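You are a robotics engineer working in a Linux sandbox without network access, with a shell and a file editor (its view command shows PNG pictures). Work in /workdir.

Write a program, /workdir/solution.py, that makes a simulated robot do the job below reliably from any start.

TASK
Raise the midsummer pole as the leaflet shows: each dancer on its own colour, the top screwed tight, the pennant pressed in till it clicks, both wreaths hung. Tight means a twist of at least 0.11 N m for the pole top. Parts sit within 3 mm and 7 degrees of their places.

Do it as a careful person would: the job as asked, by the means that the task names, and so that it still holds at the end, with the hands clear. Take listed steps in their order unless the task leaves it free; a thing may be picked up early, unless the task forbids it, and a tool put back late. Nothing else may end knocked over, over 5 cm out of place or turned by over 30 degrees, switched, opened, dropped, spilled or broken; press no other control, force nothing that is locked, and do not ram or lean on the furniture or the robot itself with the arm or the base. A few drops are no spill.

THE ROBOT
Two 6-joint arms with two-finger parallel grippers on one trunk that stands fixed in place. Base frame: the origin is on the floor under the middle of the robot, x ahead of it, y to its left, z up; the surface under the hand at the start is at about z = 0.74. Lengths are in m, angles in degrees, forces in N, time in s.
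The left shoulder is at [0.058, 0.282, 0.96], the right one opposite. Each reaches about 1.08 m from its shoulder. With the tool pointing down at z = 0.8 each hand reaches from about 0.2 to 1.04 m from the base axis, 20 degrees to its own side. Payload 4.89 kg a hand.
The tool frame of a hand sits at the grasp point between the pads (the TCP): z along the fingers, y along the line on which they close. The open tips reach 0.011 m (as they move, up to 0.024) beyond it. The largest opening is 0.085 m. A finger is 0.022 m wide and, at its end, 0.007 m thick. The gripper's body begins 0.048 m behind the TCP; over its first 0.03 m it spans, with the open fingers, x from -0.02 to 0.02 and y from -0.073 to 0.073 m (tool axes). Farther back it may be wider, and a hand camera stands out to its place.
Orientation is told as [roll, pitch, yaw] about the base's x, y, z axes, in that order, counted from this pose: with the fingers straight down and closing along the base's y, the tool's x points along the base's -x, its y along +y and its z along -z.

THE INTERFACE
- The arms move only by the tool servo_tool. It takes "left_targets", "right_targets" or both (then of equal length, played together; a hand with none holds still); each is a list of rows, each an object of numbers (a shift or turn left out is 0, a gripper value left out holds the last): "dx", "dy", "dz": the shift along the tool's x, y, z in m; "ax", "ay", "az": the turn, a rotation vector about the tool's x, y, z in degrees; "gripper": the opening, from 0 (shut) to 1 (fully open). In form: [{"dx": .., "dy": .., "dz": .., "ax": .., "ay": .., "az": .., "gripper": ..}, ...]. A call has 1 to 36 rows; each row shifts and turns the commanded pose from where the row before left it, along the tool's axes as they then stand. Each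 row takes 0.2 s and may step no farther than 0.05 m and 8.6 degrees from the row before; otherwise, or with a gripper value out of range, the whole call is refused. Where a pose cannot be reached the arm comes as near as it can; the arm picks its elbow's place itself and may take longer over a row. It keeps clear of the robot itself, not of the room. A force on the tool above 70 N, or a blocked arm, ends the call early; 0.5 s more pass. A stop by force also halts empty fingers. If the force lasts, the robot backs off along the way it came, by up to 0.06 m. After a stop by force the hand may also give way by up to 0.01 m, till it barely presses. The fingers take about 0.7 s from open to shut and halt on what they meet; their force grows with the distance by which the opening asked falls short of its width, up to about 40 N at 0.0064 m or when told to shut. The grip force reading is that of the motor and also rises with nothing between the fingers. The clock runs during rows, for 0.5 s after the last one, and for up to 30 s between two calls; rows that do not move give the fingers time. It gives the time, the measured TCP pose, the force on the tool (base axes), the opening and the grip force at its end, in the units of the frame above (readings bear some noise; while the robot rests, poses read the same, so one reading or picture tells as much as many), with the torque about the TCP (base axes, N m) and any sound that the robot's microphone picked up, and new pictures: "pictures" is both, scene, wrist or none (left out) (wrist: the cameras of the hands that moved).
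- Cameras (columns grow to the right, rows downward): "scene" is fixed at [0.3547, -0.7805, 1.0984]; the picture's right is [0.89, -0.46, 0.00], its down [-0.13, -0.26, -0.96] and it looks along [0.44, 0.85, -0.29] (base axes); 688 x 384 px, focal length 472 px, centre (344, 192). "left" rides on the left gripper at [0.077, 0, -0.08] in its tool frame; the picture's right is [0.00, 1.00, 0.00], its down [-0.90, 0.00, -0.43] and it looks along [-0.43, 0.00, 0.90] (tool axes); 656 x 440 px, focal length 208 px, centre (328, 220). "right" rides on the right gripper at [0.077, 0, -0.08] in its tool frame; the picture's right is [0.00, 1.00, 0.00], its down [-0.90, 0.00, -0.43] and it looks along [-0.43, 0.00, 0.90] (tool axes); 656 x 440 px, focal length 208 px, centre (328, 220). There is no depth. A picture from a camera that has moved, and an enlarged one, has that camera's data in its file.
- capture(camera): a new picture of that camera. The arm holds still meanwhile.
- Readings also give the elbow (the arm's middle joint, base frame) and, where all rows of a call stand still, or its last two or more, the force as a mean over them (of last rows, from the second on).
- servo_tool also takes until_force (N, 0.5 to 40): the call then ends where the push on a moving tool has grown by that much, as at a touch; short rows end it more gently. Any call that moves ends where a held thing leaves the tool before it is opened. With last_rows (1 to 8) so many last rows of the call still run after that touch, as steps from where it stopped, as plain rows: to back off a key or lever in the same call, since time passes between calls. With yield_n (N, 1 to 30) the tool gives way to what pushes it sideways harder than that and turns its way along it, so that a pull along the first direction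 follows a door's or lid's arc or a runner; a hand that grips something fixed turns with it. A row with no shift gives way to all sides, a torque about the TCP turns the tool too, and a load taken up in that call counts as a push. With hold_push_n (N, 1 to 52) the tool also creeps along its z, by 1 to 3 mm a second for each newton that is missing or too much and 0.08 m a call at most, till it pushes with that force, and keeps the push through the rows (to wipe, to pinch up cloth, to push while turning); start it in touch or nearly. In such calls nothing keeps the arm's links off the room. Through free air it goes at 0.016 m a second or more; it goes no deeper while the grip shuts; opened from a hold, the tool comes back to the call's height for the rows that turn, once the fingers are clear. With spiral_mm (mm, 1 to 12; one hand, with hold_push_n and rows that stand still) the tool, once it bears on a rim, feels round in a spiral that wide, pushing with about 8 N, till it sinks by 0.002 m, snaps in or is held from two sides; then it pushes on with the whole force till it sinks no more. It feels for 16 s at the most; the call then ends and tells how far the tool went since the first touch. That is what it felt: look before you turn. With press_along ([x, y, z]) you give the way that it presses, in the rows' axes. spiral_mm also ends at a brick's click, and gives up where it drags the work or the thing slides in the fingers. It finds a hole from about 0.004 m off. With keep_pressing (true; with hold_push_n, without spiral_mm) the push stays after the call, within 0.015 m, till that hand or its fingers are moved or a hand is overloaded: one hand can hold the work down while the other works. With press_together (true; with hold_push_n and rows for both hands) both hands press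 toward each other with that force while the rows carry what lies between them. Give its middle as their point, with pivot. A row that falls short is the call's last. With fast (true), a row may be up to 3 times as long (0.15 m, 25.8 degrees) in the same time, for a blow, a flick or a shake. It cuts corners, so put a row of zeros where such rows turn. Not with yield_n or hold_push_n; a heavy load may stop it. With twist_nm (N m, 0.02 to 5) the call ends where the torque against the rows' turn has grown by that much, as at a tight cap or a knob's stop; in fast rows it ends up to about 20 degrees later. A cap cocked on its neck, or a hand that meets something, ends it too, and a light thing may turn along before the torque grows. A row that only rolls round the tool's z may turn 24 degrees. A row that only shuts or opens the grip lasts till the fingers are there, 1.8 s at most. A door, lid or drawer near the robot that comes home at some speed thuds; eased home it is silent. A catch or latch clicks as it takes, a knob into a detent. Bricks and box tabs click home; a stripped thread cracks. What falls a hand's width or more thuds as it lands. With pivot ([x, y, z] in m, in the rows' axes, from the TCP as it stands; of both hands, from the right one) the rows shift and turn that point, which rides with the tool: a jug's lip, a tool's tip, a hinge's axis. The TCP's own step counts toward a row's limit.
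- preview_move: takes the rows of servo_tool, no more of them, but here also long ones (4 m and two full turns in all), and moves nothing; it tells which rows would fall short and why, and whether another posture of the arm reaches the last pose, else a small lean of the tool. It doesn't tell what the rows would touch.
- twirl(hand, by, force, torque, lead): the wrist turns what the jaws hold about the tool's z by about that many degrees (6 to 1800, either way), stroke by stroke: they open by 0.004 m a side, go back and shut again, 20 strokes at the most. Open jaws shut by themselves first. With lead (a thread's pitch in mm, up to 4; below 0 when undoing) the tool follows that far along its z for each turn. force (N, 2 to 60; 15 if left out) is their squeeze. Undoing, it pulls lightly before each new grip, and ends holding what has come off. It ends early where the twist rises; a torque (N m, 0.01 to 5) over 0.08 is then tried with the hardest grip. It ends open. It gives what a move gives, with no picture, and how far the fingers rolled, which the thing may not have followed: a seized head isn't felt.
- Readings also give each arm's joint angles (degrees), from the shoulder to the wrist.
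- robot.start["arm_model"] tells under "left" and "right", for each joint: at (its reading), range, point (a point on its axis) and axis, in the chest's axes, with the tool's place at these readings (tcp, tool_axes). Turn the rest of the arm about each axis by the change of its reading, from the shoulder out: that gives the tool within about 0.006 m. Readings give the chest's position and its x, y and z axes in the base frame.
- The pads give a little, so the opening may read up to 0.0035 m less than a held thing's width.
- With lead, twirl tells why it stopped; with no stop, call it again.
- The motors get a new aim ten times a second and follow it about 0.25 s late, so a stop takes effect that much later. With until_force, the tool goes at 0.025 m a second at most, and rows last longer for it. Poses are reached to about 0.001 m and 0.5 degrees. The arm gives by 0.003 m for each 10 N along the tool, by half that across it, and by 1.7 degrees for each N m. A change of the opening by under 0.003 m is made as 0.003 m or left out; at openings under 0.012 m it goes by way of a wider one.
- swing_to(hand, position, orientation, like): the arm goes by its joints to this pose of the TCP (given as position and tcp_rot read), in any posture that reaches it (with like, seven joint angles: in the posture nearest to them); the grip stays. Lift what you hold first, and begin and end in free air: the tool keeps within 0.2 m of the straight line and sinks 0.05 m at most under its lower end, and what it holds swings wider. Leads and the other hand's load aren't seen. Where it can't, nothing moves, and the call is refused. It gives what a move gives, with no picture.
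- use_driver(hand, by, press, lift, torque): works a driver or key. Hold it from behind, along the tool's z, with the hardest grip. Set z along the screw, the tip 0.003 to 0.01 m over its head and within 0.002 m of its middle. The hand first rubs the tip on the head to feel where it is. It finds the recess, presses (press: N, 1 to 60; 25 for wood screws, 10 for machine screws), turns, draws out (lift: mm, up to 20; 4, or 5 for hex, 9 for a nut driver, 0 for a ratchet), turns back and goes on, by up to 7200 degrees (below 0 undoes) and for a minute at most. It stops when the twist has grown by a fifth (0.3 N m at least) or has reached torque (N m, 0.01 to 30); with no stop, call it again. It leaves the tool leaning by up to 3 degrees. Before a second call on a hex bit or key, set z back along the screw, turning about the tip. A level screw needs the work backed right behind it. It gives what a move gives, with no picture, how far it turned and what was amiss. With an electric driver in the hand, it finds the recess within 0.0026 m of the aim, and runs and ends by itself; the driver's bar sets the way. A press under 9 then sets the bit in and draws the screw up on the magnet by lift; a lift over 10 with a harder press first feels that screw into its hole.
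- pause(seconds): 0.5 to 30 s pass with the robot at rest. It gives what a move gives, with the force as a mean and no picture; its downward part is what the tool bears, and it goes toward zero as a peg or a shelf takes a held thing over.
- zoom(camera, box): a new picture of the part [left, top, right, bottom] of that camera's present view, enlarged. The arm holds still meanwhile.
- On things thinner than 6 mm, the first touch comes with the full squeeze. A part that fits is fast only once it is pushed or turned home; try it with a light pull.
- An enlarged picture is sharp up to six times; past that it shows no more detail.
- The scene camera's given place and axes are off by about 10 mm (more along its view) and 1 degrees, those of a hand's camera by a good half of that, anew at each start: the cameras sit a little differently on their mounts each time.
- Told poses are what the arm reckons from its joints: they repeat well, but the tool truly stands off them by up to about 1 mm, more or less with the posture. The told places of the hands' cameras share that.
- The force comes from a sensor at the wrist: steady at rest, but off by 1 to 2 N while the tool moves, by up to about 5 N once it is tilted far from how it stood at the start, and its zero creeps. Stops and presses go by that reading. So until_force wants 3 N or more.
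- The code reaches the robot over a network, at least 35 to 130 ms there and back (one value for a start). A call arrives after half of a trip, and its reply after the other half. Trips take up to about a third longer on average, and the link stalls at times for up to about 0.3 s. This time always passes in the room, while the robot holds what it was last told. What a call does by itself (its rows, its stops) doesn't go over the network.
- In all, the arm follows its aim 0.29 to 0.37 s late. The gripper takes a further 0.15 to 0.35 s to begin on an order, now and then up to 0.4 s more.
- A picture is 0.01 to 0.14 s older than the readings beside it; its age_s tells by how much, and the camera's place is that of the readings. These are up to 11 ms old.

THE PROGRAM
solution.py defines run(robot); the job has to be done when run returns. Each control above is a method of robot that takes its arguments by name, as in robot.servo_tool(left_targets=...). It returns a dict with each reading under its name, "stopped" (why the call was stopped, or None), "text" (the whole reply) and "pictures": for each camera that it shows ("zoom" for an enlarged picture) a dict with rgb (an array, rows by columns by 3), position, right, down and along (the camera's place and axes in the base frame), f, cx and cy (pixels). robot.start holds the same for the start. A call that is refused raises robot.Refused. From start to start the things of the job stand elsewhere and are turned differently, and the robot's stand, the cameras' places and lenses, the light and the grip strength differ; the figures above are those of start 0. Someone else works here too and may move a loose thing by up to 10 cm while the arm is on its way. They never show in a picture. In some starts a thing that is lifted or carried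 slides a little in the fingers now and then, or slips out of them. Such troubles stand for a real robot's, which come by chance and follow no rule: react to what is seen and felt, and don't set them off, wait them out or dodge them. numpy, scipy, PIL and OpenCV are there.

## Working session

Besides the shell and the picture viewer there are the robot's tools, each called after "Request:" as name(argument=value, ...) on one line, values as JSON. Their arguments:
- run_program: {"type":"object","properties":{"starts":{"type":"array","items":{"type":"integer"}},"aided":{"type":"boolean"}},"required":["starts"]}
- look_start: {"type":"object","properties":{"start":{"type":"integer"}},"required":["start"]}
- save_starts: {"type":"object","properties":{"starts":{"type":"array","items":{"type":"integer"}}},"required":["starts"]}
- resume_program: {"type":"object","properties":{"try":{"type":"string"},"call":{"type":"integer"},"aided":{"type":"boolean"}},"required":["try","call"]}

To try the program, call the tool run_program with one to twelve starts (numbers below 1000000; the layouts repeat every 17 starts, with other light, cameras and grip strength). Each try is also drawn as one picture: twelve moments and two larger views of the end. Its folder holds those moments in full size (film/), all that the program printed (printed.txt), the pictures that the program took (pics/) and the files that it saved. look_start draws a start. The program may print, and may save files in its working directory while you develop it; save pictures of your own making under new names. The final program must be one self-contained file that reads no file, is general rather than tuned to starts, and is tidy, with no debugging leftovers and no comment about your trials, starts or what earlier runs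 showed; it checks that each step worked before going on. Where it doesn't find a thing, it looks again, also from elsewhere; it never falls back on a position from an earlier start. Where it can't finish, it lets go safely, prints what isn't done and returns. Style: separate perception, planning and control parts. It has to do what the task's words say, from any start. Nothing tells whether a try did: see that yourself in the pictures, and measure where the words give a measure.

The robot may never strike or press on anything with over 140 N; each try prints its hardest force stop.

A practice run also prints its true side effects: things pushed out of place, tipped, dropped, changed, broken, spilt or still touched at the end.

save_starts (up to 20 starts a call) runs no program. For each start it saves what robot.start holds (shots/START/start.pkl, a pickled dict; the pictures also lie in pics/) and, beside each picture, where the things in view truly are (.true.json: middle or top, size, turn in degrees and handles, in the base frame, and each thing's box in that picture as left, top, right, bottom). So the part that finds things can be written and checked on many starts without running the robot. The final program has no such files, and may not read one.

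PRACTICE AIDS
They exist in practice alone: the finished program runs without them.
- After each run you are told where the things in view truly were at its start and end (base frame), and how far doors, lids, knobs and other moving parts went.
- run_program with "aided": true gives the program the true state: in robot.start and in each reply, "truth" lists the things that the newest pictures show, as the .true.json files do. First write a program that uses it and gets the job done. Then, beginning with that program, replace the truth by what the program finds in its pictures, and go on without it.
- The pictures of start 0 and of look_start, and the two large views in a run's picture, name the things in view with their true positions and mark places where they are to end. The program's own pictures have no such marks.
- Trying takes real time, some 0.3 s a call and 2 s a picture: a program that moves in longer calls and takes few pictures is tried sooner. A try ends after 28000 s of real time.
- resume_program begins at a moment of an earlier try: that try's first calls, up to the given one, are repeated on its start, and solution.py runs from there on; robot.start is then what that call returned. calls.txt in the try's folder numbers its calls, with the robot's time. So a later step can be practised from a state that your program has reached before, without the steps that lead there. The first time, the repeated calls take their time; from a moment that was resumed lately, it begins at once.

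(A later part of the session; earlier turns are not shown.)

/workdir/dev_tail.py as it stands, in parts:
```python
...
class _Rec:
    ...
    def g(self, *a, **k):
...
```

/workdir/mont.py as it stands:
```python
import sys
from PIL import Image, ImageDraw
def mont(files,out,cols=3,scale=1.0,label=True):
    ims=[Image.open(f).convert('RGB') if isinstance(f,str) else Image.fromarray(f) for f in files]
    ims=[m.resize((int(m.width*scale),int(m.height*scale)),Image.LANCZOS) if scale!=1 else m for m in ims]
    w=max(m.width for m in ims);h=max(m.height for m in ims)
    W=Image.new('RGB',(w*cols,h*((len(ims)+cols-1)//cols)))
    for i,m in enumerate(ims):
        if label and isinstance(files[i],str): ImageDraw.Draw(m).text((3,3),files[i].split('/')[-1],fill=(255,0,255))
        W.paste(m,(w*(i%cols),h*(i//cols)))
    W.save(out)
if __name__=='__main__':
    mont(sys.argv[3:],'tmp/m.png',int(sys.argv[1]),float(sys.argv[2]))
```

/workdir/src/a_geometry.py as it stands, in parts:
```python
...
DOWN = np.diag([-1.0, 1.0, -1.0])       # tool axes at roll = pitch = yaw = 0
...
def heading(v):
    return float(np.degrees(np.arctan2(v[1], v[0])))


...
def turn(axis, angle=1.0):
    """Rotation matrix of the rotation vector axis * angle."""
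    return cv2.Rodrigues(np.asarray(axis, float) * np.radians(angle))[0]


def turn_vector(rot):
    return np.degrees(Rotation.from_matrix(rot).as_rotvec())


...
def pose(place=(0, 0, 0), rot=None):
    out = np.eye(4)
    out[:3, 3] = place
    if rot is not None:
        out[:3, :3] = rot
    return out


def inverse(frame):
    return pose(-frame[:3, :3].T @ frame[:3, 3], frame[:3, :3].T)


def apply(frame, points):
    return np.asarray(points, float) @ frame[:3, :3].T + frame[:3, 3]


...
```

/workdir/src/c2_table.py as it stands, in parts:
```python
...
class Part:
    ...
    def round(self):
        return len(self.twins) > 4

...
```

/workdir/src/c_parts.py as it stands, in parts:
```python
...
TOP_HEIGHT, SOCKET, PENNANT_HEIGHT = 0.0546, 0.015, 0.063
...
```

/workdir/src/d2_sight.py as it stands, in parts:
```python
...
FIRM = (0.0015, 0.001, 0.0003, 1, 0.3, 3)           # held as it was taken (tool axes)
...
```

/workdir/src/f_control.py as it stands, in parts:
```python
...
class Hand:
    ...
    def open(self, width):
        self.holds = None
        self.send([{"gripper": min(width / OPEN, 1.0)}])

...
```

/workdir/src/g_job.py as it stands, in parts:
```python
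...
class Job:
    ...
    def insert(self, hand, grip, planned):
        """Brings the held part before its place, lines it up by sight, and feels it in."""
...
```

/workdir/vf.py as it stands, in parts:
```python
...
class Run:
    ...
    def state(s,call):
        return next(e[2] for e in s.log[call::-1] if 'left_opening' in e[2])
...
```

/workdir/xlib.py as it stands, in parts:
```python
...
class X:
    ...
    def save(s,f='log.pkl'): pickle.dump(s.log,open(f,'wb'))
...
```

View /workdir/tmp/m.png

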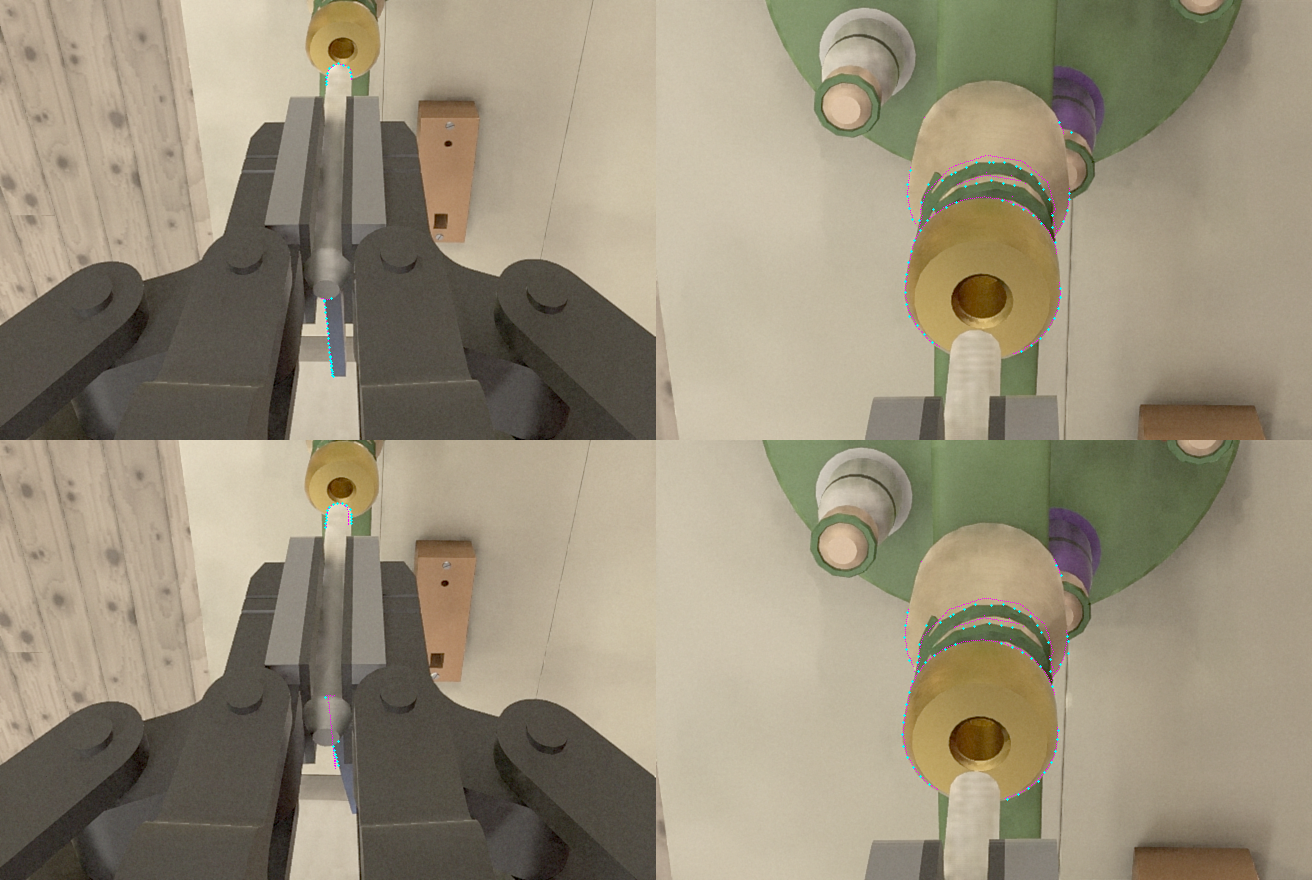

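```bash
cd /workdir && export OMP_NUM_THREADS=1 OPENBLAS_NUM_THREADS=1 && cat > t22.py <<'E'
from vf import *
def tool_of(st,side): return pose(st[side+'_position'],Rotation.from_euler('xyz',st[side+'_tcp_rot'],degrees=True).as_matrix()@DOWN)
for d in sorted(glob.glob('runs/01[678]_start*')):
    try: R=Run(d.split('/')[1])
    except Exception: continue
    for f in R.fits:
        if f['name']=='pennant' and f['spread']==FIRM:
            t=[g for g in R.fits if g['call']==f['call']+1 and g['name']=='top']
            if not t: continue
            side=R.log[f['call']][1]['camera']; T=tool_of(R.state(f['call']),side); held=inverse(T)@f['out']
            c=next(i for i in range(f['call'],len(R.log)) if R.log[i][1].get('until_force')==4)
            A,B=tool_of(R.state(c-1),side),tool_of(R.state(c),side); rim=apply(t[0]['out'],TOP_HEIGHT*Z)
            oa=((A@held)[:3,3]-rim)@A[:3,:3]*1e3; ob=((B@held)[:3,3]-rim)@B[:3,:3]*1e3
            print(d[5:],c,side[0],'IN ' if ob[2]>4 else 'rim',oa,ob,'held',held[:3,3]*1e3,turn_vector(held[:3,:3]@DOWN.T@turn(Z,0))[:2].round(1),'yaw %.0f'%heading(-A[:3,0]))
E
python t22.py; python - <<'E'
from PIL import Image
import sys; sys.path.insert(0,'/workdir')
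from vf import *
R=Run('018_start33'); a=Image.open(R.files[481]).convert('RGB').crop((230,170,430,440)).resize((800,1080),Image.BICUBIC); a.save('/workdir/tmp/m.png')
E
```

```text
016_start0 1045 r rim [-1.05 -0.   -3.87] [-0.15 -0.05 -2.81] held [ 4.87  0.04 42.16] [ 0.2 14.3] yaw -6
016_start0 1053 r rim [ 0.04 -0.11 -3.01] [ 0.21  0.13 -0.01] held [-4.59 -0.61 46.03] [0.4 0.7] yaw -4
016_start0 1064 r IN  [ 0.56 -0.27 -3.21] [ 1.44 -0.35  5.14] held [-0.25  0.04 45.05] [-0.1  5.2] yaw -3
016_start0 1075 r rim [-1.02  0.22 -2.6 ] [-0.95  0.32 -2.31] held [ 4.45  0.1  42.62] [ 0. 13.] yaw -2
016_start0 1086 r rim [-1.    0.45 -2.34] [-0.41  0.44  1.32] held [ 1.6  -0.1  46.94] [0.3 5.8] yaw -2
016_start0 1098 r rim [-0.31 -1.23 -3.07] [ 0.18 -1.06  1.21] held [ 1.68 -0.03 46.92] [0.3 5.8] yaw -2
016_start0 1145 r rim [-0.84 -0.31 -2.57] [ 0.31 -0.11  1.16] held [14.23  0.12 47.6 ] [-0.3 14.8] yaw -6
016_start0 1156 r rim [-1.03  0.27 -2.72] [ 0.36 -0.56  1.15] held [14.25  0.1  47.61] [-0.3 14.8] yaw -6
016_start0 1166 r rim [ 0.37 -0.06 -3.  ] [1.55 0.13 0.93] held [14.22  0.09 47.62] [-0.2 14.8] yaw -6
016_start0 1177 r rim [-1.43 -0.54 -2.31] [-0.3  -0.74  1.43] held [14.21  0.09 47.61] [-0.2 14.8] yaw -6
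016_start0 1188 r rim [-0.67  0.94 -2.42] [0.37 1.02 1.33] held [14.19  0.09 47.61] [-0.2 14.8] yaw -6
016_start0 1199 r rim [-0.45 -1.63 -2.61] [ 0.76 -1.55  1.41] held [14.21  0.08 47.59] [-0.2 14.8] yaw -6
016_start2 685 r IN  [ 0.21  0.19 -3.86] [-0.05 -0.03  9.45] held [-0.78 -0.08 47.62] [-0.4  0. ] yaw 85
016_start2 696 r IN  [-0.3  -0.34 -2.99] [-0.39 -0.1  10.21] held [-1.95  0.08 47.58] [-0.1  0. ] yaw 82
016_start2 705 r IN  [ 0.83  0.14 -2.85] [ 1.03 -0.3   4.04] held [-4.15 -0.09 50.82] [-0.5  3.4] yaw 82
016_start2 716 r IN  [-1.68 -0.31 -3.04] [-1.14 -0.57  4.34] held [-4.14 -0.06 50.81] [-0.6  3.4] yaw 82
016_start2 727 r rim [ 0.46  1.08 -2.7 ] [0.7  0.94 3.88] held [-4.16 -0.04 50.79] [-0.5  3.4] yaw 82
016_start2 738 r rim [-0.55 -1.34 -3.49] [-0.21 -1.36  3.91] held [-4.17  0.04 50.79] [-0.6  3.4] yaw 82
016_start2 789 r IN  [-0.35 -0.59 -3.03] [ 3.5  -0.27 11.55] held [ 4.51  0.16 42.27] [-0.5 15. ] yaw 85
016_start6 629 r IN  [-0.55  0.45 -2.25] [-0.49  0.21  9.95] held [ 1.12  0.02 47.16] [0.4 0. ] yaw 9
016_start6 638 r IN  [ 0.29 -0.05 -2.63] [0.06 0.08 7.87] held [ 1.92 -0.01 43.69] [-0.1 -0.4] yaw 8
016_start6 650 r rim [ 0.97 -0.43 -2.56] [ 1.08 -0.6  -0.45] held [ 1.29  0.05 43.66] [-0.3 -0.4] yaw 5
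016_start6 663 r IN  [-1.24 -0.22 -2.56] [-1.13  0.17  9.14] held [ 1.33  0.   43.63] [-0.4 -0.3] yaw 4
016_start6 675 r rim [-1.36  0.38 -3.71] [0.12 0.59 1.52] held [ 4.12 -0.03 38.98] [-1.1 14.1] yaw 5
016_start6 686 r rim [-0.15 -0.88 -2.34] [-0.04 -0.72  0.26] held [-3.7   0.28 41.99] [-0.5 -0.2] yaw 5
017_start0 474 r rim [ 0.1   0.45 -2.48] [ 0.07  0.63 -0.28] held [-0.73 -0.16 46.99] [-0.  -0.2] yaw 91
017_start0 486 r rim [ 1.    0.66 -3.2 ] [ 0.77  0.35 -0.21] held [-0.52 -0.2  46.96] [ 0.  -0.3] yaw 90
017_start0 497 r rim [ 1.18  0.73 -2.66] [ 0.56  0.31 -0.07] held [-0.52 -0.22 46.89] [ 0.  -0.5] yaw 90
017_start0 505 r IN  [-0.65  0.23 -2.92] [-0.47  0.26  9.08] held [-0.44 -0.17 46.85] [-0.1 -0.5] yaw 90
017_start4 376 r IN  [-0.05  0.17 -3.04] [-0.23 -0.11  9.06] held [-0.41  0.11 46.84] [-0.  -0.1] yaw 90
017_start6 340 r IN  [-0.21  0.02 -2.93] [-0.09  0.12  9.27] held [ 0.07  0.07 46.83] [-0.1  0.2] yaw 81
018_start19 455 r rim [ 0.31  0.28 -2.72] [0.58 0.29 0.19] held [-0.88 -0.23 46.82] [ 0.1 -0.3] yaw 91
018_start19 466 r IN  [-0.69 -0.15 -3.82] [-0.94 -0.22  9.88] held [-0.36 -0.23 46.83] [ 0.1 -0.3] yaw 91
018_start24 460 r rim [ 1.14  0.1  -3.24] [ 1.05  0.11 -0.25] held [ 0.1  -0.07 46.32] [0.  0.1] yaw -89
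018_start24 471 r IN  [-0.25  0.75 -3.47] [0.71 0.59 8.8 ] held [ 1.1  -0.11 45.67] [0.  1.9] yaw -89
018_start27 435 r IN  [ 0.49 -0.58 -2.71] [0.24 0.18 8.48] held [-0.38  0.17 46.81] [-0.3  0.3] yaw 86
018_start29 457 r rim [-0.1   0.43 -2.42] [ 0.42  0.94 -0.22] held [-0.3  -0.02 46.54] [-0.2  0.1] yaw 90
018_start29 469 r IN  [-1.02 -0.1  -2.89] [-0.94  0.19  9.81] held [ 0.05  0.05 46.55] [-0.3  0.1] yaw 91
018_start31 430 r IN  [-0.47 -0.1  -3.43] [-0.11 -0.31  9.37] held [-0.25 -0.06 46.76] [ 0.  -0.1] yaw -92
018_start33 487 r rim [ 0.52  0.08 -3.27] [0.52 0.09 0.03] held [-0.31 -0.14 47.56] [ 0.1 -0.2] yaw -89
018_start33 495 r IN  [-0.32 -0.16 -3.11] [-0.51 -0.26 12.99] held [-9.08 -1.21 63.17] [ 0.9 -0.6] yaw -89
```

View /workdir/tmp/m.png

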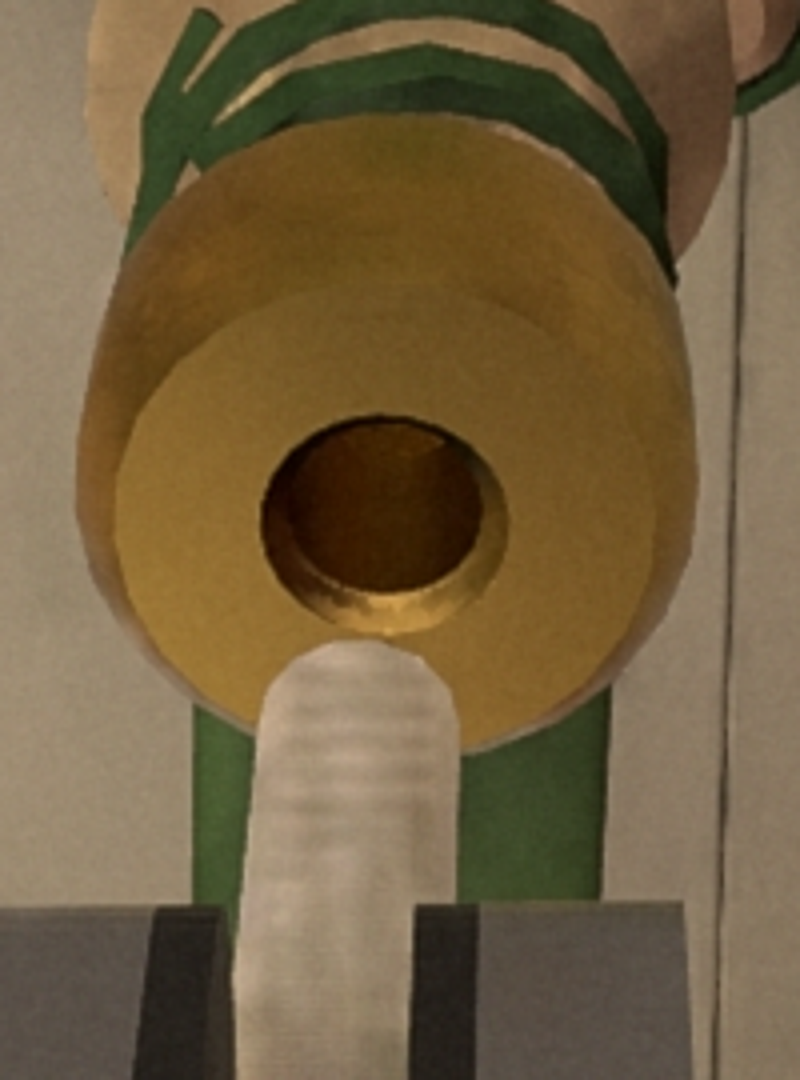

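```bash
cd /workdir && awk '$1>=285 && $1<=320' runs/018_start24/trace.txt | cut -c1-180; echo; awk '$1>=490 && $1<=590' runs/018_start24/trace.txt | cut -c1-180; grep -h -B1 -A0 "spiral \[" runs/01[78]*/trace.txt | grep "first touch" | cut -c1-120 | wc -l
```

```text
 285  596.5     travel right [740.7 -28.5 976.7] ->  lean 0 roll 8
 286  596.5     ~ hand pole sup 0.88 sc 0.65 at [739.6 -27.8 826.5] d [0.3 0.0 0.1] [-0.2 -0.0 0.0]
 287  596.5     ~ level foot sup 0.99 sc 0.98 at [738.9 -28.9 740.5] d [-1.5 -0.0 -0.0] [0.1 0.1 0.2]
 289  599.2     ~ hand pole sup 0.86 sc 0.64 at [738.4 -27.9 776.0] d [-0.1 0.3 0.0] [-0.1 -0.0 0.0]
 290  599.2     ~ level foot sup 1.00 sc 0.98 at [738.8 -29.0 740.5] d [-0.1 -0.1 -0.1] [-0.0 0.0 -0.0]
 294  605.1     trim [739.6 -28.4 915.7] ->  err[0.2 0.9 -0.3] 0.4
 295  608.3     feel [-0.0 -0.1 -24.5] 4 0.002 -> 1 at[740.0 -28.2 894.8] F[-0.1 0.0 0.3] M[0.01 -0.05 -0.01] w20.4
 298  613.1   ~ level foot sup 0.86 sc 0.94 at [738.5 -28.9 740.4] d [-0.3 0.1 -0.0] [0.0 0.1 0.0]
 299  613.1   ~ keyed pole sup 0.95 sc 0.97 at [738.8 -29.1 744.9] d [0.2 -0.1 -0.0] [0.2 -0.3 0.0]
 299  613.1 fit_in crossbar carry(0.7 right w20 c0.0 tilt0 sp16 goal[738 -29 912])
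 299  613.1   grasp right crossbar carry(0.7 right w20 c0.0 tilt0 sp16 goal[738 -29 912])
 300  618.8     travel right [684.1 -186.2 816.5] ->  lean 0 roll 55
 302  619.9     ~ level crossbar sup 0.00 sc 0.00 at [684.1 -186.2 740.2] d [0.0 0.0 0.0] [0.0 0.0 0.0]
 302  619.9     MISHAP the crossbar is not where it was
 302  619.9 empty_hands
 302  619.9 take_stock
 302  619.9   survey 
 303  624.3     travel right [700.0 -330.0 1100.0] ->  lean 16 roll -4
 307  629.1     travel right [700.0 -70.0 1100.0] ->  lean 16 roll 19
 313  639.0     travel left [700.0 190.0 1100.0] ->  lean 16 roll -9
 316  642.9     travel left [700.0 470.0 1100.0] ->  lean 16 roll 18
 318  642.9   forget_moved 
 318  642.9     ~ find foot sup 0.66 sc 0.86 at [738.9 -29.0 756.2] yaw -89 zz 1.00
 318  642.9   seek   
 318  642.9     ~ find crossbar sup 0.99 sc 0.96 at [690.0 -258.2 746.1] yaw 131 zz 1.00
 318  642.9 fit_in crossbar carry(0.8 right w20 c0.0 tilt0 sp16 goal[738 -30 912])
 318  642.9   grasp right crossbar carry(0.8 right w20 c0.0 tilt0 sp16 goal[738 -30 912])

 490  995.9   ~ seat pennant sup 0.52 sc 0.94 at [739.0 -29.7 963.7] d [1.2 -0.7 0.0] [0.0 0.4 0.2]
 490  995.9 fit_in left wreath carry(0.5 left w56 c0.0 tilt86 sp16 goal[739 43 883])
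 490  995.9   grasp left left wreath carry(0.5 left w56 c0.0 tilt86 sp16 goal[739 43 883])
 492 1005.8     travel left [936.4 380.9 811.5] ->  lean 0 roll 72
 494 1007.2     ~ level left wreath sup 0.88 sc 0.90 at [935.8 381.1 746.4] d [-0.7 0.1 0.0] [-0.1 0.0 0.6]
 496 1012.5     feel [-0.0 -0.1 -50.0] 5 -> 0 at[936.2 381.2 763.0] F[0.6 0.3 0.7] M[-0.02 0.09 0.03] w72.4
 497 1014.6     shut ->  at[936.2 381.2 763.0] F[1.0 0.4 0.4] M[-0.04 0.15 0.03] w56.0
 497 1014.6   lift left left wreath 
 498 1016.9     feel [0.0 0.0 30.0] 12 -> 0 at[935.9 381.1 792.4] F[1.4 -0.5 0.1] M[0.11 0.19 0.01] w56.0
 498 1016.9   insert left  [723.5 43.6 883.5]
 500 1024.0     travel left [722.7 85.4 883.9] ->  lean 87 roll -1
 501 1024.0     ~ hand left wreath sup 0.93 sc 0.66 at [739.7 84.4 883.9] d [-0.5 0.2 -0.4] [-0.1 -0.2 0.0]
 502 1024.0     ~ level foot sup 0.92 sc nan at [740.6 -30.1 740.1] d [2.9 -1.1 0.0] [-0.0 -0.0 0.8]
 504 1026.3     ~ hand left wreath sup 0.96 sc 0.66 at [738.8 73.6 882.4] d [0.3 0.1 -0.4] [-0.4 -0.1 -0.1]
 505 1026.3     ~ seat crossbar sup 0.76 sc 0.68 at [737.0 -29.1 912.1] d [-0.1 0.0 0.0] [-0.2 0.1 1.3]
 509 1032.0     trim [720.9 62.8 883.3] ->  err[-0.3 0.7 -0.8] 0.3
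 510 1034.6     feel [0.1 -19.4 -0.1] 4 0.002 -> 0 at[720.9 44.1 882.8] F[3.2 0.0 -1.2] M[0.04 0.06 0.19] w56.0
 511 1034.6       ~ seat crossbar sup 0.79 sc 0.68 at [736.5 -29.4 912.1] d [-0.5 -0.3 0.0] [-0.3 -0.0 0.5]
 511 1034.6     pushed_away left crossbar -> 0 
 515 1040.5   ~ any left wreath sup 0.98 sc 0.67 at [737.1 43.6 879.7] d [0.3 0.4 0.4] [-0.1 -0.0 0.6]
 515 1040.5 fit_in right wreath carry(1.3 left w56 c1.0 tilt76 sp16 goal[737 -101 882])
 515 1040.5   grasp left right wreath carry(1.3 left w56 c1.0 tilt76 sp16 goal[737 -101 882])
 517 1048.8     travel left [879.7 212.4 812.4] ->  lean 10 roll -11
 519 1050.0     ~ level right wreath sup 0.95 sc 0.96 at [871.4 211.8 746.4] d [0.3 0.4 0.0] [-0.0 -0.0 -0.3]
 521 1055.4     feel [-8.6 -0.9 -49.2] 5 -> 0 at[871.3 211.2 763.9] F[0.7 0.5 0.8] M[-0.06 0.08 0.03] w72.4
 522 1057.5     shut ->  at[871.2 211.4 764.1] F[0.2 -0.2 0.3] M[0.04 0.04 -0.01] w56.0
 522 1057.5   lift left right wreath 
 523 1059.7     feel [0.0 0.0 30.0] 12 -> 0 at[871.4 211.4 793.7] F[1.2 0.6 0.3] M[-0.06 0.14 -0.01] w56.0
 523 1059.7   insert left  [720.7 -101.4 883.0]
 526 1070.4     travel left [719.9 -143.2 882.8] ->  lean 76 roll -12
 527 1070.4     ~ hand right wreath sup 0.97 sc 0.65 at [737.3 -143.4 881.6] d [-0.1 -0.6 -0.5] [0.3 -0.2 -0.3]
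 528 1070.4     ~ level foot sup 0.44 sc 0.95 at [738.9 -28.3 740.1] d [1.2 0.7 0.0] [0.0 -0.0 1.6]
 530 1072.8     ~ hand right wreath sup 1.00 sc 0.63 at [741.3 -130.8 881.3] d [0.2 -0.0 -0.3] [0.5 -0.1 0.2]
 531 1072.8     ~ seat crossbar sup 0.87 sc 0.84 at [736.5 -29.9 912.2] d [-1.7 -1.5 0.0] [0.6 -0.3 -1.9]
 534 1077.4     trim [719.8 -121.3 881.8] ->  err[0.3 -0.0 -0.1] 0.3
 535 1079.3     feel [0.0 19.4 0.2] 4 0.002 -> 1 at[720.4 -113.0 883.1] F[2.4 -1.9 1.6] M[0.14 0.06 0.23] w56.0
 539 1084.3     ~ hand right wreath sup 0.99 sc 0.65 at [737.3 -132.4 880.9] d [0.1 0.0 -0.1] [0.1 -0.0 0.0]
 540 1084.3     ~ seat crossbar sup 0.89 sc 0.85 at [736.4 -29.4 912.2] d [-0.1 0.5 0.0] [0.1 -0.1 0.2]
 544 1090.0     trim [720.2 -120.8 881.7] ->  err[-0.1 0.2 -0.2] 0.2
 545 1091.9     feel [-0.0 19.4 0.3] 4 0.002 -> 1 at[720.0 -112.4 883.9] F[2.7 -1.6 1.4] M[0.13 0.01 0.19] w56.0
 549 1097.8     ~ hand right wreath sup 0.98 sc 0.65 at [737.0 -132.0 880.8] d [0.0 -0.0 -0.1] [0.1 0.0 0.1]
 550 1097.8     ~ seat crossbar sup 0.84 sc 0.85 at [736.1 -29.1 912.2] d [-0.3 0.3 0.0] [0.0 -0.0 0.0]
 552 1102.3     trim [721.0 -120.5 881.4] ->  err[0.1 -0.2 -0.2] 0.2
 553 1104.2     feel [-0.0 19.4 0.3] 4 0.002 -> 1 at[720.6 -112.3 882.1] F[2.9 -0.2 -1.4] M[0.06 0.06 0.25] w56.0
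 556 1107.6     ~ hand right wreath sup 0.99 sc 0.65 at [736.8 -131.3 880.1] d [0.0 0.0 -0.1] [0.0 0.0 -0.1]
 557 1107.6     ~ seat crossbar sup 0.55 sc 0.76 at [735.5 -29.0 912.2] d [-0.7 0.1 0.0] [-0.4 0.0 -2.3]
 562 1114.4     trim [714.9 -119.9 882.5] ->  err[-0.6 -0.3 0.4] 0.3
 563 1117.0     feel [0.7 19.4 0.2] 4 0.002 -> 0 at[714.7 -100.9 883.2] F[2.6 -1.6 -1.3] M[0.09 0.06 0.39] w56.0
 564 1117.0       ~ seat crossbar sup 0.86 sc 0.77 at [737.1 -27.2 912.2] d [1.6 1.9 -0.0] [-0.1 0.0 3.7]
 564 1117.0     pushed_away left crossbar -> 0 
 566 1120.4   !! ['heard: thud']
 568 1123.1   ~ any right wreath sup 0.00 sc 0.00 at [734.2 -99.3 876.0] d [1.1 1.8 -2.6] [-1.4 1.1 -0.2]
 568 1123.1   MISHAP the right wreath is not in its place
 568 1123.1 empty_hands
 568 1123.1 take_stock
 568 1123.1   survey 
 572 1134.2     travel right [700.0 -330.0 1100.0] ->  lean 16 roll -4
 576 1139.0     travel right [700.0 -70.0 1100.0] ->  lean 16 roll 19
 581 1147.8     travel left [700.0 190.0 1100.0] ->  lean 16 roll -9
 585 1152.8     travel left [700.0 470.0 1100.0] ->  lean 16 roll 18
 587 1152.8   forget_moved 
 587 1152.8     ~ find foot sup 0.59 sc 0.83 at [737.7 -29.0 756.2] yaw -89 zz 1.00
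 587 1152.8     ~ level pennant sup 0.70 sc 0.91 at [741.4 -29.9 963.8] d [4.1 -0.9 0.0] [-0.0 0.0 2.1]
 587 1152.8   seek   
 587 1152.8     ~ find right wreath sup 0.35 sc 0.70 at [684.4 -91.3 746.9] yaw -117 zz 0.07
 587 1152.8     ~ find right wreath sup 0.26 sc 0.55 at [690.0 -97.9 768.8] yaw 156 zz 0.07
 587 1152.8 empty_hands
 588 1173.9 travel left [550.0 420.0 1120.0] ->  lean 10 roll 17
23
```

```bash
cd /workdir && export OMP_NUM_THREADS=1 OPENBLAS_NUM_THREADS=1 && python vf.py 018_start24 530 531 540 550 557 564; awk '$1>=452 && $1<=620' runs/018_start31/trace.txt | grep -v "travel\|level\|grasp\|lift\|shut" | cut -c1-160
```

```text
 459  977.0     feel [-14.4 9.2 -47.0] 5 -> 0 at[864.0 397.6 764.9] F[0.2 1.7 0.7] M[-0.26 0.04 0.12] w72.8
 461  981.4     feel [0.0 0.0 30.0] 12 -> 0 at[863.9 397.2 794.0] F[-0.3 1.6 0.0] M[-0.21 -0.02 0.10] w56.1
 461  981.4   insert left  [771.4 27.6 884.3]
 465  992.2     ~ hand left wreath sup 0.98 sc 0.68 at [789.1 69.0 883.6] d [0.1 0.8 -0.7] [-0.3 -0.1 0.4]
 468  994.6     ~ hand left wreath sup 0.99 sc 0.68 at [790.0 56.5 883.3] d [0.2 -0.0 -0.3] [-0.3 -0.0 -0.3]
 469  994.6     ~ seat crossbar sup 0.80 sc 0.71 at [785.3 -44.8 912.8] d [-3.2 1.9 0.0] [-1.1 -0.1 0.4]
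 473 1000.5     trim [769.5 46.7 883.0] ->  err[-0.4 0.0 0.6] 0.3
 474 1002.6     feel [-0.3 -19.4 0.3] 4 0.002 -> 1 at[768.2 37.1 885.0] F[0.1 -1.5 2.7] M[0.10 0.06 0.23] w56.1
 479 1009.0     ~ hand left wreath sup 0.99 sc 0.69 at [787.3 56.9 881.6] d [0.0 -0.0 -0.1] [-0.2 0.0 -0.1]
 480 1009.0     ~ seat crossbar sup 0.92 sc 0.72 at [784.8 -45.1 912.8] d [-0.6 -0.4 0.0] [-0.2 -0.1 1.0]
 485 1016.0     trim [767.5 46.0 882.7] ->  err[-0.0 -0.0 -0.5] 0.4
 486 1018.0     feel [0.1 -19.4 0.3] 4 0.002 -> 1 at[767.3 37.7 884.4] F[0.0 -1.7 2.6] M[0.12 0.00 0.26] w56.1
 490 1023.1     ~ hand left wreath sup 0.99 sc 0.68 at [784.5 57.5 881.4] d [0.0 -0.0 -0.0] [-0.0 -0.0 -0.0]
 491 1023.1     ~ seat crossbar sup 0.87 sc 0.73 at [785.2 -45.0 912.8] d [0.4 0.1 0.0] [0.1 0.0 -0.1]
 492 1025.6     trim [767.2 46.2 883.3] ->  err[0.1 0.3 -0.1] 0.2
 493 1027.5     feel [0.0 -19.4 0.3] 4 0.002 -> 1 at[767.1 37.9 884.5] F[-0.2 -1.4 2.4] M[0.12 0.05 0.17] w56.1
 497 1032.7     ~ hand left wreath sup 0.99 sc 0.68 at [785.4 57.0 881.5] d [0.0 -0.0 -0.0] [-0.0 0.0 -0.0]
 498 1032.7     ~ seat crossbar sup 0.83 sc 0.73 at [785.6 -45.5 912.8] d [0.4 -0.5 0.0] [0.1 0.1 0.3]
 499 1035.1     trim [769.0 45.7 882.7] ->  err[-0.0 -0.1 -0.1] 0.3
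 500 1036.9     feel [0.1 -19.4 0.3] 4 0.002 -> 1 at[768.9 38.0 884.1] F[0.1 -0.8 3.5] M[0.07 0.06 0.18] w56.1
 505 1043.2     ~ hand left wreath sup 0.99 sc 0.68 at [785.3 56.3 881.6] d [-0.0 -0.0 -0.0] [-0.0 0.0 -0.0]
 506 1043.2     ~ seat crossbar sup 0.85 sc 0.72 at [784.8 -45.3 912.8] d [-0.9 0.2 0.0] [-0.3 -0.0 0.3]
 510 1049.0     trim [766.4 45.7 881.8] ->  err[-0.2 -0.1 0.4] 0.3
 511 1051.7     feel [0.2 -19.4 0.4] 4 0.002 -> 0 at[766.0 26.5 882.4] F[-0.4 -2.3 0.9] M[0.14 0.11 0.17] w56.1
 512 1051.7       ~ seat crossbar sup 0.13 sc 0.30 at [785.6 -45.7 912.8] d [0.8 -0.4 -0.0] [0.2 0.0 0.9]
 512 1051.7     pushed_away left crossbar -> 1 
 515 1055.1     ~ hand left wreath sup 0.99 sc 0.68 at [784.4 57.4 881.7] d [0.0 -0.0 -0.0] [0.0 -0.0 0.0]
 516 1055.1     ~ seat crossbar sup 0.86 sc 0.72 at [784.5 -45.2 912.8] d [-0.2 0.1 -0.0] [-0.3 -0.0 -4.0]
 517 1057.6     trim [773.4 46.7 883.2] ->  err[-0.3 -0.1 -0.2] 0.1
 518 1059.7     feel [-1.1 -19.4 0.5] 4 0.002 -> 1 at[772.5 37.0 884.1] F[-0.5 -2.9 0.6] M[0.18 0.02 0.27] w56.1
 522 1066.3     MISHAP the left wreath does not go in
 522 1066.3 empty_hands
 522 1066.3   set_down left  [863.3 397.3 746.6]
 525 1075.7     ~ hand left wreath sup 0.99 sc 0.95 at [863.7 397.5 771.7] d [-0.1 0.0 0.1] [-0.0 0.1 0.0]
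 528 1080.9     feel [-0.0 -0.0 -14.0] 3 0.002 -> 1 at[864.3 397.2 764.9] F[0.2 1.6 1.2] M[-0.21 0.04 0.11] w56.1
 531 1084.9 take_stock
 531 1084.9   survey 
 549 1113.2   forget_moved 
 549 1113.2     ~ find foot sup 0.46 sc 0.84 at [786.6 -45.2 756.4] yaw -93 zz 1.00
 549 1113.2   seek   
 549 1113.2 fit_in left wreath carry(4.6 left w56 c1.0 tilt76 sp16 goal[788 28 881])
 555 1131.8     feel [-7.3 4.6 -49.2] 5 -> 0 at[864.4 397.1 763.9] F[0.0 1.1 0.9] M[-0.14 0.00 0.07] w72.4
 557 1136.2     feel [0.0 0.0 30.0] 12 -> 0 at[863.9 397.3 793.7] F[-0.1 0.9 -0.2] M[-0.11 -0.01 0.04] w56.1
 557 1136.2   insert left  [771.2 29.0 881.5]
 561 1146.6     ~ hand left wreath sup 0.96 sc 0.65 at [790.5 69.2 879.0] d [-0.4 0.3 -0.6] [-0.4 -0.1 0.1]
 564 1148.8     ~ hand left wreath sup 0.99 sc 0.66 at [789.5 57.8 878.9] d [0.2 0.0 -0.3] [-0.3 -0.0 -0.1]
 565 1148.8     ~ seat crossbar sup 0.83 sc 0.68 at [784.3 -45.4 912.3] d [1.3 -1.9 -0.0] [0.3 0.2 2.4]
 569 1154.7     trim [770.2 46.1 881.9] ->  err[0.0 0.1 -0.0] 0.3
 570 1156.5     feel [-0.5 -19.4 0.4] 4 0.002 -> 1 at[769.5 39.3 883.5] F[0.0 -2.1 2.4] M[0.08 0.03 0.31] w56.1
 574 1161.6     ~ hand left wreath sup 0.99 sc 0.65 at [787.1 56.8 880.2] d [0.1 -0.0 -0.1] [-0.1 0.0 -0.0]
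 575 1161.6     ~ seat crossbar sup 0.92 sc 0.70 at [784.5 -45.5 912.3] d [0.1 -0.1 0.0] [-0.0 0.0 0.2]
 576 1164.1     trim [770.1 45.9 882.0] ->  err[0.1 -0.0 -0.2] 0.1
 577 1165.9     feel [-0.4 -19.4 0.4] 4 0.002 -> 1 at[769.6 38.8 883.3] F[0.2 -1.6 3.3] M[0.06 -0.02 0.33] w56.1
 581 1171.0     ~ hand left wreath sup 0.99 sc 0.65 at [786.9 56.8 880.7] d [0.0 0.0 -0.0] [-0.0 0.0 -0.0]
 582 1171.0     ~ seat crossbar sup 0.92 sc 0.71 at [784.1 -45.6 912.4] d [-0.4 -0.1 0.0] [-0.1 0.0 0.1]
 586 1176.8     trim [768.6 45.8 882.1] ->  err[-0.2 -0.6 -0.1] 0.2
 587 1179.5     feel [-0.4 -19.4 0.4] 4 0.002 -> 0 at[768.0 27.2 881.6] F[0.0 -2.2 0.1] M[0.08 0.18 0.24] w56.1
 588 1179.5       ~ seat crossbar sup 0.07 sc 0.35 at [782.9 -45.6 912.4] d [-1.1 -0.0 0.0] [0.0 -0.0 0.2]
 588 1179.5     pushed_away left crossbar -> 1 
 591 1183.0     ~ hand left wreath sup 0.99 sc 0.65 at [785.0 56.5 880.6] d [0.0 -0.0 -0.0] [0.0 0.0 0.0]
 592 1183.0     ~ seat crossbar sup 0.12 sc 0.02 at [782.5 -45.5 912.4] d [-1.5 0.1 0.0] [-0.2 -0.0 -1.1]
 592 1183.0     MISHAP the crossbar is not where it was
 592 1183.0 empty_hands
 592 1183.0   set_down left  [863.8 397.4 746.7]
 595 1190.5     ~ hand left wreath sup 0.99 sc 0.91 at [863.6 397.3 773.1] d [-0.0 0.0 -0.2] [-0.1 -4.9 0.3]
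 597 1197.7     feel [-0.0 -0.0 -14.0] 3 0.002 -> 1 at[865.3 396.5 764.0] F[-0.6 1.3 1.7] M[-0.19 -0.04 0.09] w56.1
 600 1201.7 take_stock
 600 1201.7   survey 
 616 1227.8   forget_moved 
 616 1227.8     ~ find foot sup 0.49 sc 0.84 at [794.4 -11.5 756.4] yaw -99 zz 1.00
 616 1227.8   seek   
 616 1227.8 slide_foot carry(0.0 left w20 c0.0 tilt70 sp16 goal[740 -30 740])
 620 1241.7     ~ keyed pole sup 0.45 sc 0.81 at [794.5 -12.4 744.9] d [-0.3 -0.5 0.0] [-0.0 -0.1 -0.0]
```

View /workdir/tmp/m.png

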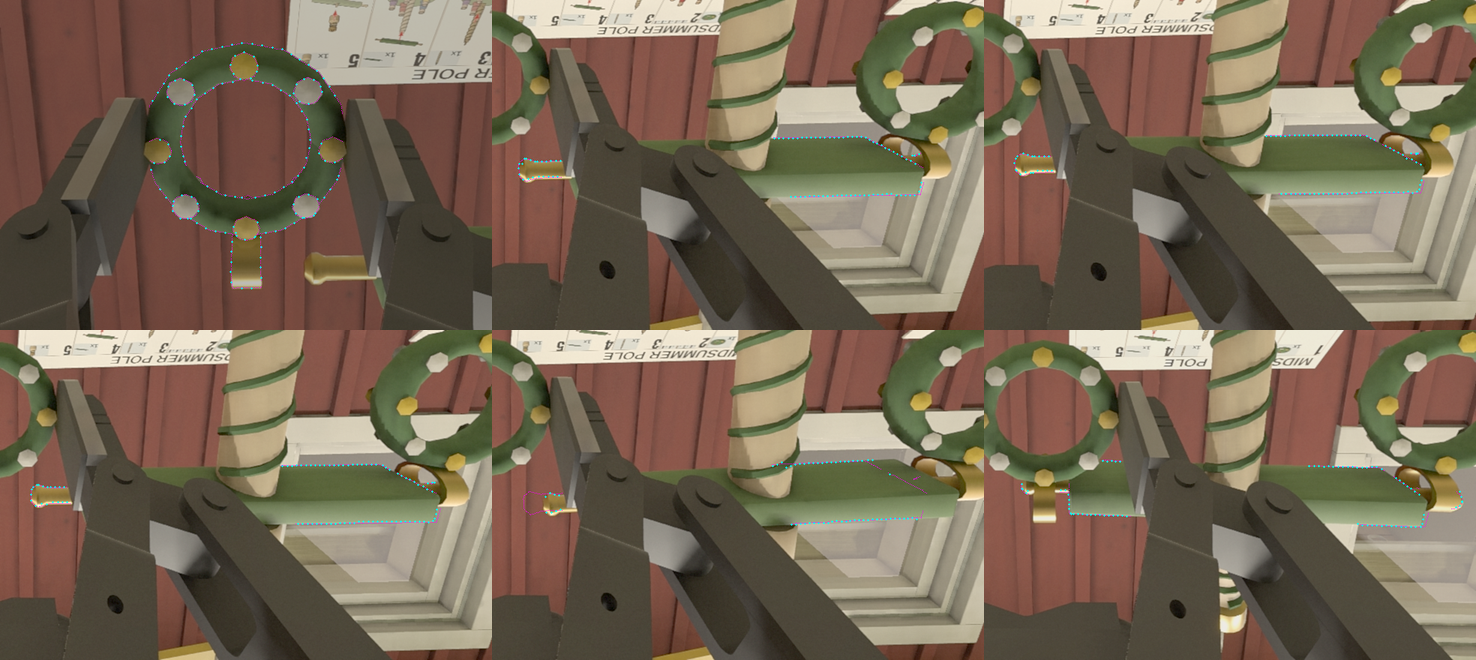

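```bash
cd /workdir && export OMP_NUM_THREADS=1 OPENBLAS_NUM_THREADS=1 && python vf.py 018_start31 468 469 512 564 588 592; awk '$1>=620' runs/018_start31/trace.txt | grep -v "travel\|level\|grasp\|lift\|shut" | cut -c1-160
```

```text
 620 1241.7     ~ keyed pole sup 0.45 sc 0.81 at [794.5 -12.4 744.9] d [-0.3 -0.5 0.0] [-0.0 -0.1 -0.0]
 623 1248.8     feel [48.5 -17.6 -18.7] 5 -> 0 at[783.5 -9.1 863.9] F[0.1 -3.0 -0.1] M[0.15 -0.06 0.23] w36.4
 628 1257.0 fit_in left wreath carry(3.5 left w56 c0.0 tilt86 sp16 goal[738 41 881])
 633 1271.7     feel [0.1 -0.1 -50.0] 5 -> 0 at[864.4 396.9 762.4] F[-0.3 0.5 0.3] M[-0.04 -0.02 0.02] w72.8
 635 1276.1     feel [0.0 0.0 30.0] 12 -> 0 at[864.4 396.9 792.1] F[-0.1 0.5 -0.2] M[-0.03 0.00 0.01] w56.1
 635 1276.1   insert left  [723.2 41.2 882.0]
 637 1284.4     ~ hand left wreath sup 0.99 sc 0.65 at [736.9 82.4 880.1] d [0.0 -0.1 -0.5] [-0.3 -0.1 0.1]
 640 1286.7     ~ hand left wreath sup 1.00 sc 0.65 at [737.3 71.1 880.5] d [0.2 -0.0 -0.2] [-0.2 0.1 -0.0]
 641 1286.7     ~ seat crossbar sup 0.83 sc 0.70 at [738.9 -29.5 912.4] d [-0.3 0.7 0.0] [0.1 0.0 -0.7]
 645 1292.5     trim [723.9 61.5 882.3] ->  err[-0.2 -0.4 1.1] 0.2
 646 1294.4     feel [0.0 -19.4 0.4] 4 0.002 -> 1 at[723.0 52.9 884.8] F[-0.7 -1.4 3.4] M[-0.05 0.03 0.26] w56.1
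 650 1299.5     ~ hand left wreath sup 1.00 sc 0.65 at [739.4 72.1 880.6] d [0.1 -0.0 -0.1] [-0.1 0.1 -0.0]
 651 1299.5     ~ seat crossbar sup 0.79 sc 0.70 at [739.2 -29.5 912.4] d [0.3 0.0 0.0] [-0.1 0.1 0.2]
 656 1306.5     trim [723.9 61.4 882.2] ->  err[0.2 0.2 -0.4] 0.6
 657 1308.3     feel [0.1 -19.4 0.4] 4 0.002 -> 1 at[723.6 54.0 883.6] F[0.0 -2.3 2.9] M[-0.02 0.07 0.35] w56.1
 661 1313.4     ~ hand left wreath sup 0.99 sc 0.64 at [738.5 72.7 880.5] d [0.1 -0.0 -0.1] [0.0 0.1 0.0]
 662 1313.4     ~ seat crossbar sup 0.71 sc 0.71 at [738.8 -29.5 912.4] d [-0.4 0.0 0.0] [-0.1 0.1 0.1]
 666 1319.2     trim [722.5 61.4 882.2] ->  err[-0.3 0.8 0.3] 0.2
 667 1321.0     feel [0.1 -19.4 0.4] 4 0.002 -> 1 at[722.1 55.6 883.0] F[-0.6 -1.9 2.6] M[-0.02 0.06 0.25] w56.1
 671 1326.1     ~ hand left wreath sup 0.99 sc 0.65 at [737.8 73.2 879.9] d [0.0 0.0 -0.1] [0.0 0.0 -0.0]
 672 1326.1     ~ seat crossbar sup 0.84 sc 0.71 at [738.8 -29.4 912.4] d [0.1 0.1 -0.0] [0.1 0.1 -0.1]
 676 1332.4     trim [724.6 61.5 882.2] ->  err[-0.8 -0.5 -0.5] 0.5
 677 1334.2     feel [0.1 -19.4 0.4] 4 0.002 -> 1 at[724.3 54.1 883.7] F[-0.6 -2.5 3.0] M[-0.03 0.12 0.34] w56.1
 681 1339.3     ~ hand left wreath sup 0.99 sc 0.64 at [738.0 72.1 880.2] d [0.0 -0.0 -0.0] [-0.0 0.0 -0.0]
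 682 1339.3     ~ seat crossbar sup 0.79 sc 0.71 at [738.9 -29.8 912.4] d [0.1 -0.3 0.0] [0.0 0.0 -0.0]
 683 1341.9     trim [723.7 61.2 881.3] ->  err[-0.1 -0.0 -0.1] 0.2
 684 1343.6     feel [0.1 -19.4 0.4] 4 0.002 -> 1 at[723.8 54.0 882.2] F[-0.8 -3.4 1.1] M[0.03 0.13 0.32] w56.1
 688 1348.2     ~ hand left wreath sup 1.00 sc 0.64 at [738.3 72.4 880.1] d [0.0 -0.0 -0.0] [0.0 0.0 0.0]
 689 1348.2     ~ seat crossbar sup 0.76 sc 0.71 at [738.8 -29.7 912.4] d [-0.2 0.1 0.0] [0.0 -0.0 -0.2]
 690 1350.7     trim [724.1 61.4 883.4] ->  err[0.0 0.1 0.2] 0.1
 691 1353.4     feel [-0.0 -19.4 0.4] 4 0.002 -> 0 at[723.9 42.8 883.8] F[-0.5 -2.9 0.8] M[0.03 0.11 0.23] w56.1
 692 1353.4       ~ seat crossbar sup 0.80 sc 0.67 at [738.9 -29.7 912.4] d [0.2 -0.0 0.0] [0.2 0.0 0.2]
 692 1353.4     pushed_away left crossbar -> 0 
 697 1360.7   ~ any left wreath sup 0.98 sc 0.65 at [741.4 42.4 880.0] d [2.7 0.4 2.0] [0.9 -2.4 0.0]
 697 1360.7 set_aside right wreath carry(2.1 left w56 c0.5 tilt86 sp16 goal[703 178 748])
 702 1373.6     feel [0.1 0.0 -50.0] 5 -> 0 at[709.3 127.7 761.6] F[0.3 0.3 0.4] M[-0.03 0.05 0.01] w72.4
 704 1378.0     feel [0.0 0.0 30.0] 12 -> 0 at[709.0 127.9 791.4] F[0.0 0.6 0.2] M[-0.06 -0.01 -0.01] w55.8
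 704 1378.0   set_down left  [702.6 178.0 748.0]
 706 1382.2     ~ hand right wreath sup 0.99 sc 0.91 at [702.5 178.4 773.8] d [-0.0 0.2 -0.5] [-0.3 -0.2 0.1]
 708 1386.4     feel [-0.0 -0.0 -14.0] 3 0.002 -> 1 at[702.7 177.6 761.6] F[0.4 0.4 1.4] M[-0.03 0.06 0.02] w55.8
 711 1390.4 fit_in right wreath carry(1.3 left w56 c1.0 tilt76 sp16 goal[739 -103 884])
 716 1400.9     feel [-8.5 -2.2 -49.2] 5 -> 0 at[701.9 178.2 765.5] F[0.1 1.0 0.4] M[-0.12 0.01 0.06] w72.1
 718 1405.3     feel [0.0 0.0 30.0] 12 -> 0 at[701.3 178.0 795.4] F[-0.3 0.7 -0.1] M[-0.09 -0.02 0.04] w56.1
 718 1405.3   insert left  [721.9 -102.5 884.9]
 722 1415.9     ~ hand right wreath sup 0.99 sc 0.66 at [739.3 -143.7 884.5] d [-0.3 0.3 0.3] [-0.4 0.1 0.1]
 725 1418.2     ~ hand right wreath sup 0.98 sc 0.66 at [739.1 -132.9 884.4] d [-0.1 -0.0 0.1] [-0.1 0.0 -0.1]
 726 1418.2     ~ seat crossbar sup 0.84 sc 0.81 at [739.5 -29.9 912.4] d [0.8 -0.2 0.0] [0.8 -0.2 -0.1]
 727 1420.8     trim [721.2 -121.7 883.9] ->  err[-0.1 -0.1 0.2] 0.1
 728 1423.5     feel [0.1 19.4 -0.1] 4 0.002 -> 0 at[721.8 -103.1 884.0] F[-0.5 -3.0 1.3] M[0.10 0.15 0.24] w56.1
 729 1423.5       ~ seat crossbar sup 0.96 sc 0.73 at [739.0 -29.9 912.4] d [-0.6 -0.1 0.0] [0.2 -0.2 -0.5]
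 729 1423.5     pushed_away left crossbar -> 0 
 734 1430.8   ~ any right wreath sup 0.98 sc 0.74 at [740.3 -102.2 880.0] d [1.0 0.1 0.2] [0.0 -1.7 -0.1]
 734 1430.8 empty_hands
 734 1430.8 take_stock
 734 1430.8   survey 
 751 1458.8   forget_moved 
 751 1458.8     ~ find foot sup 0.47 sc 0.83 at [741.2 -29.0 756.4] yaw -91 zz 1.00
 751 1458.8   seek   
 751 1458.8 empty_hands
```

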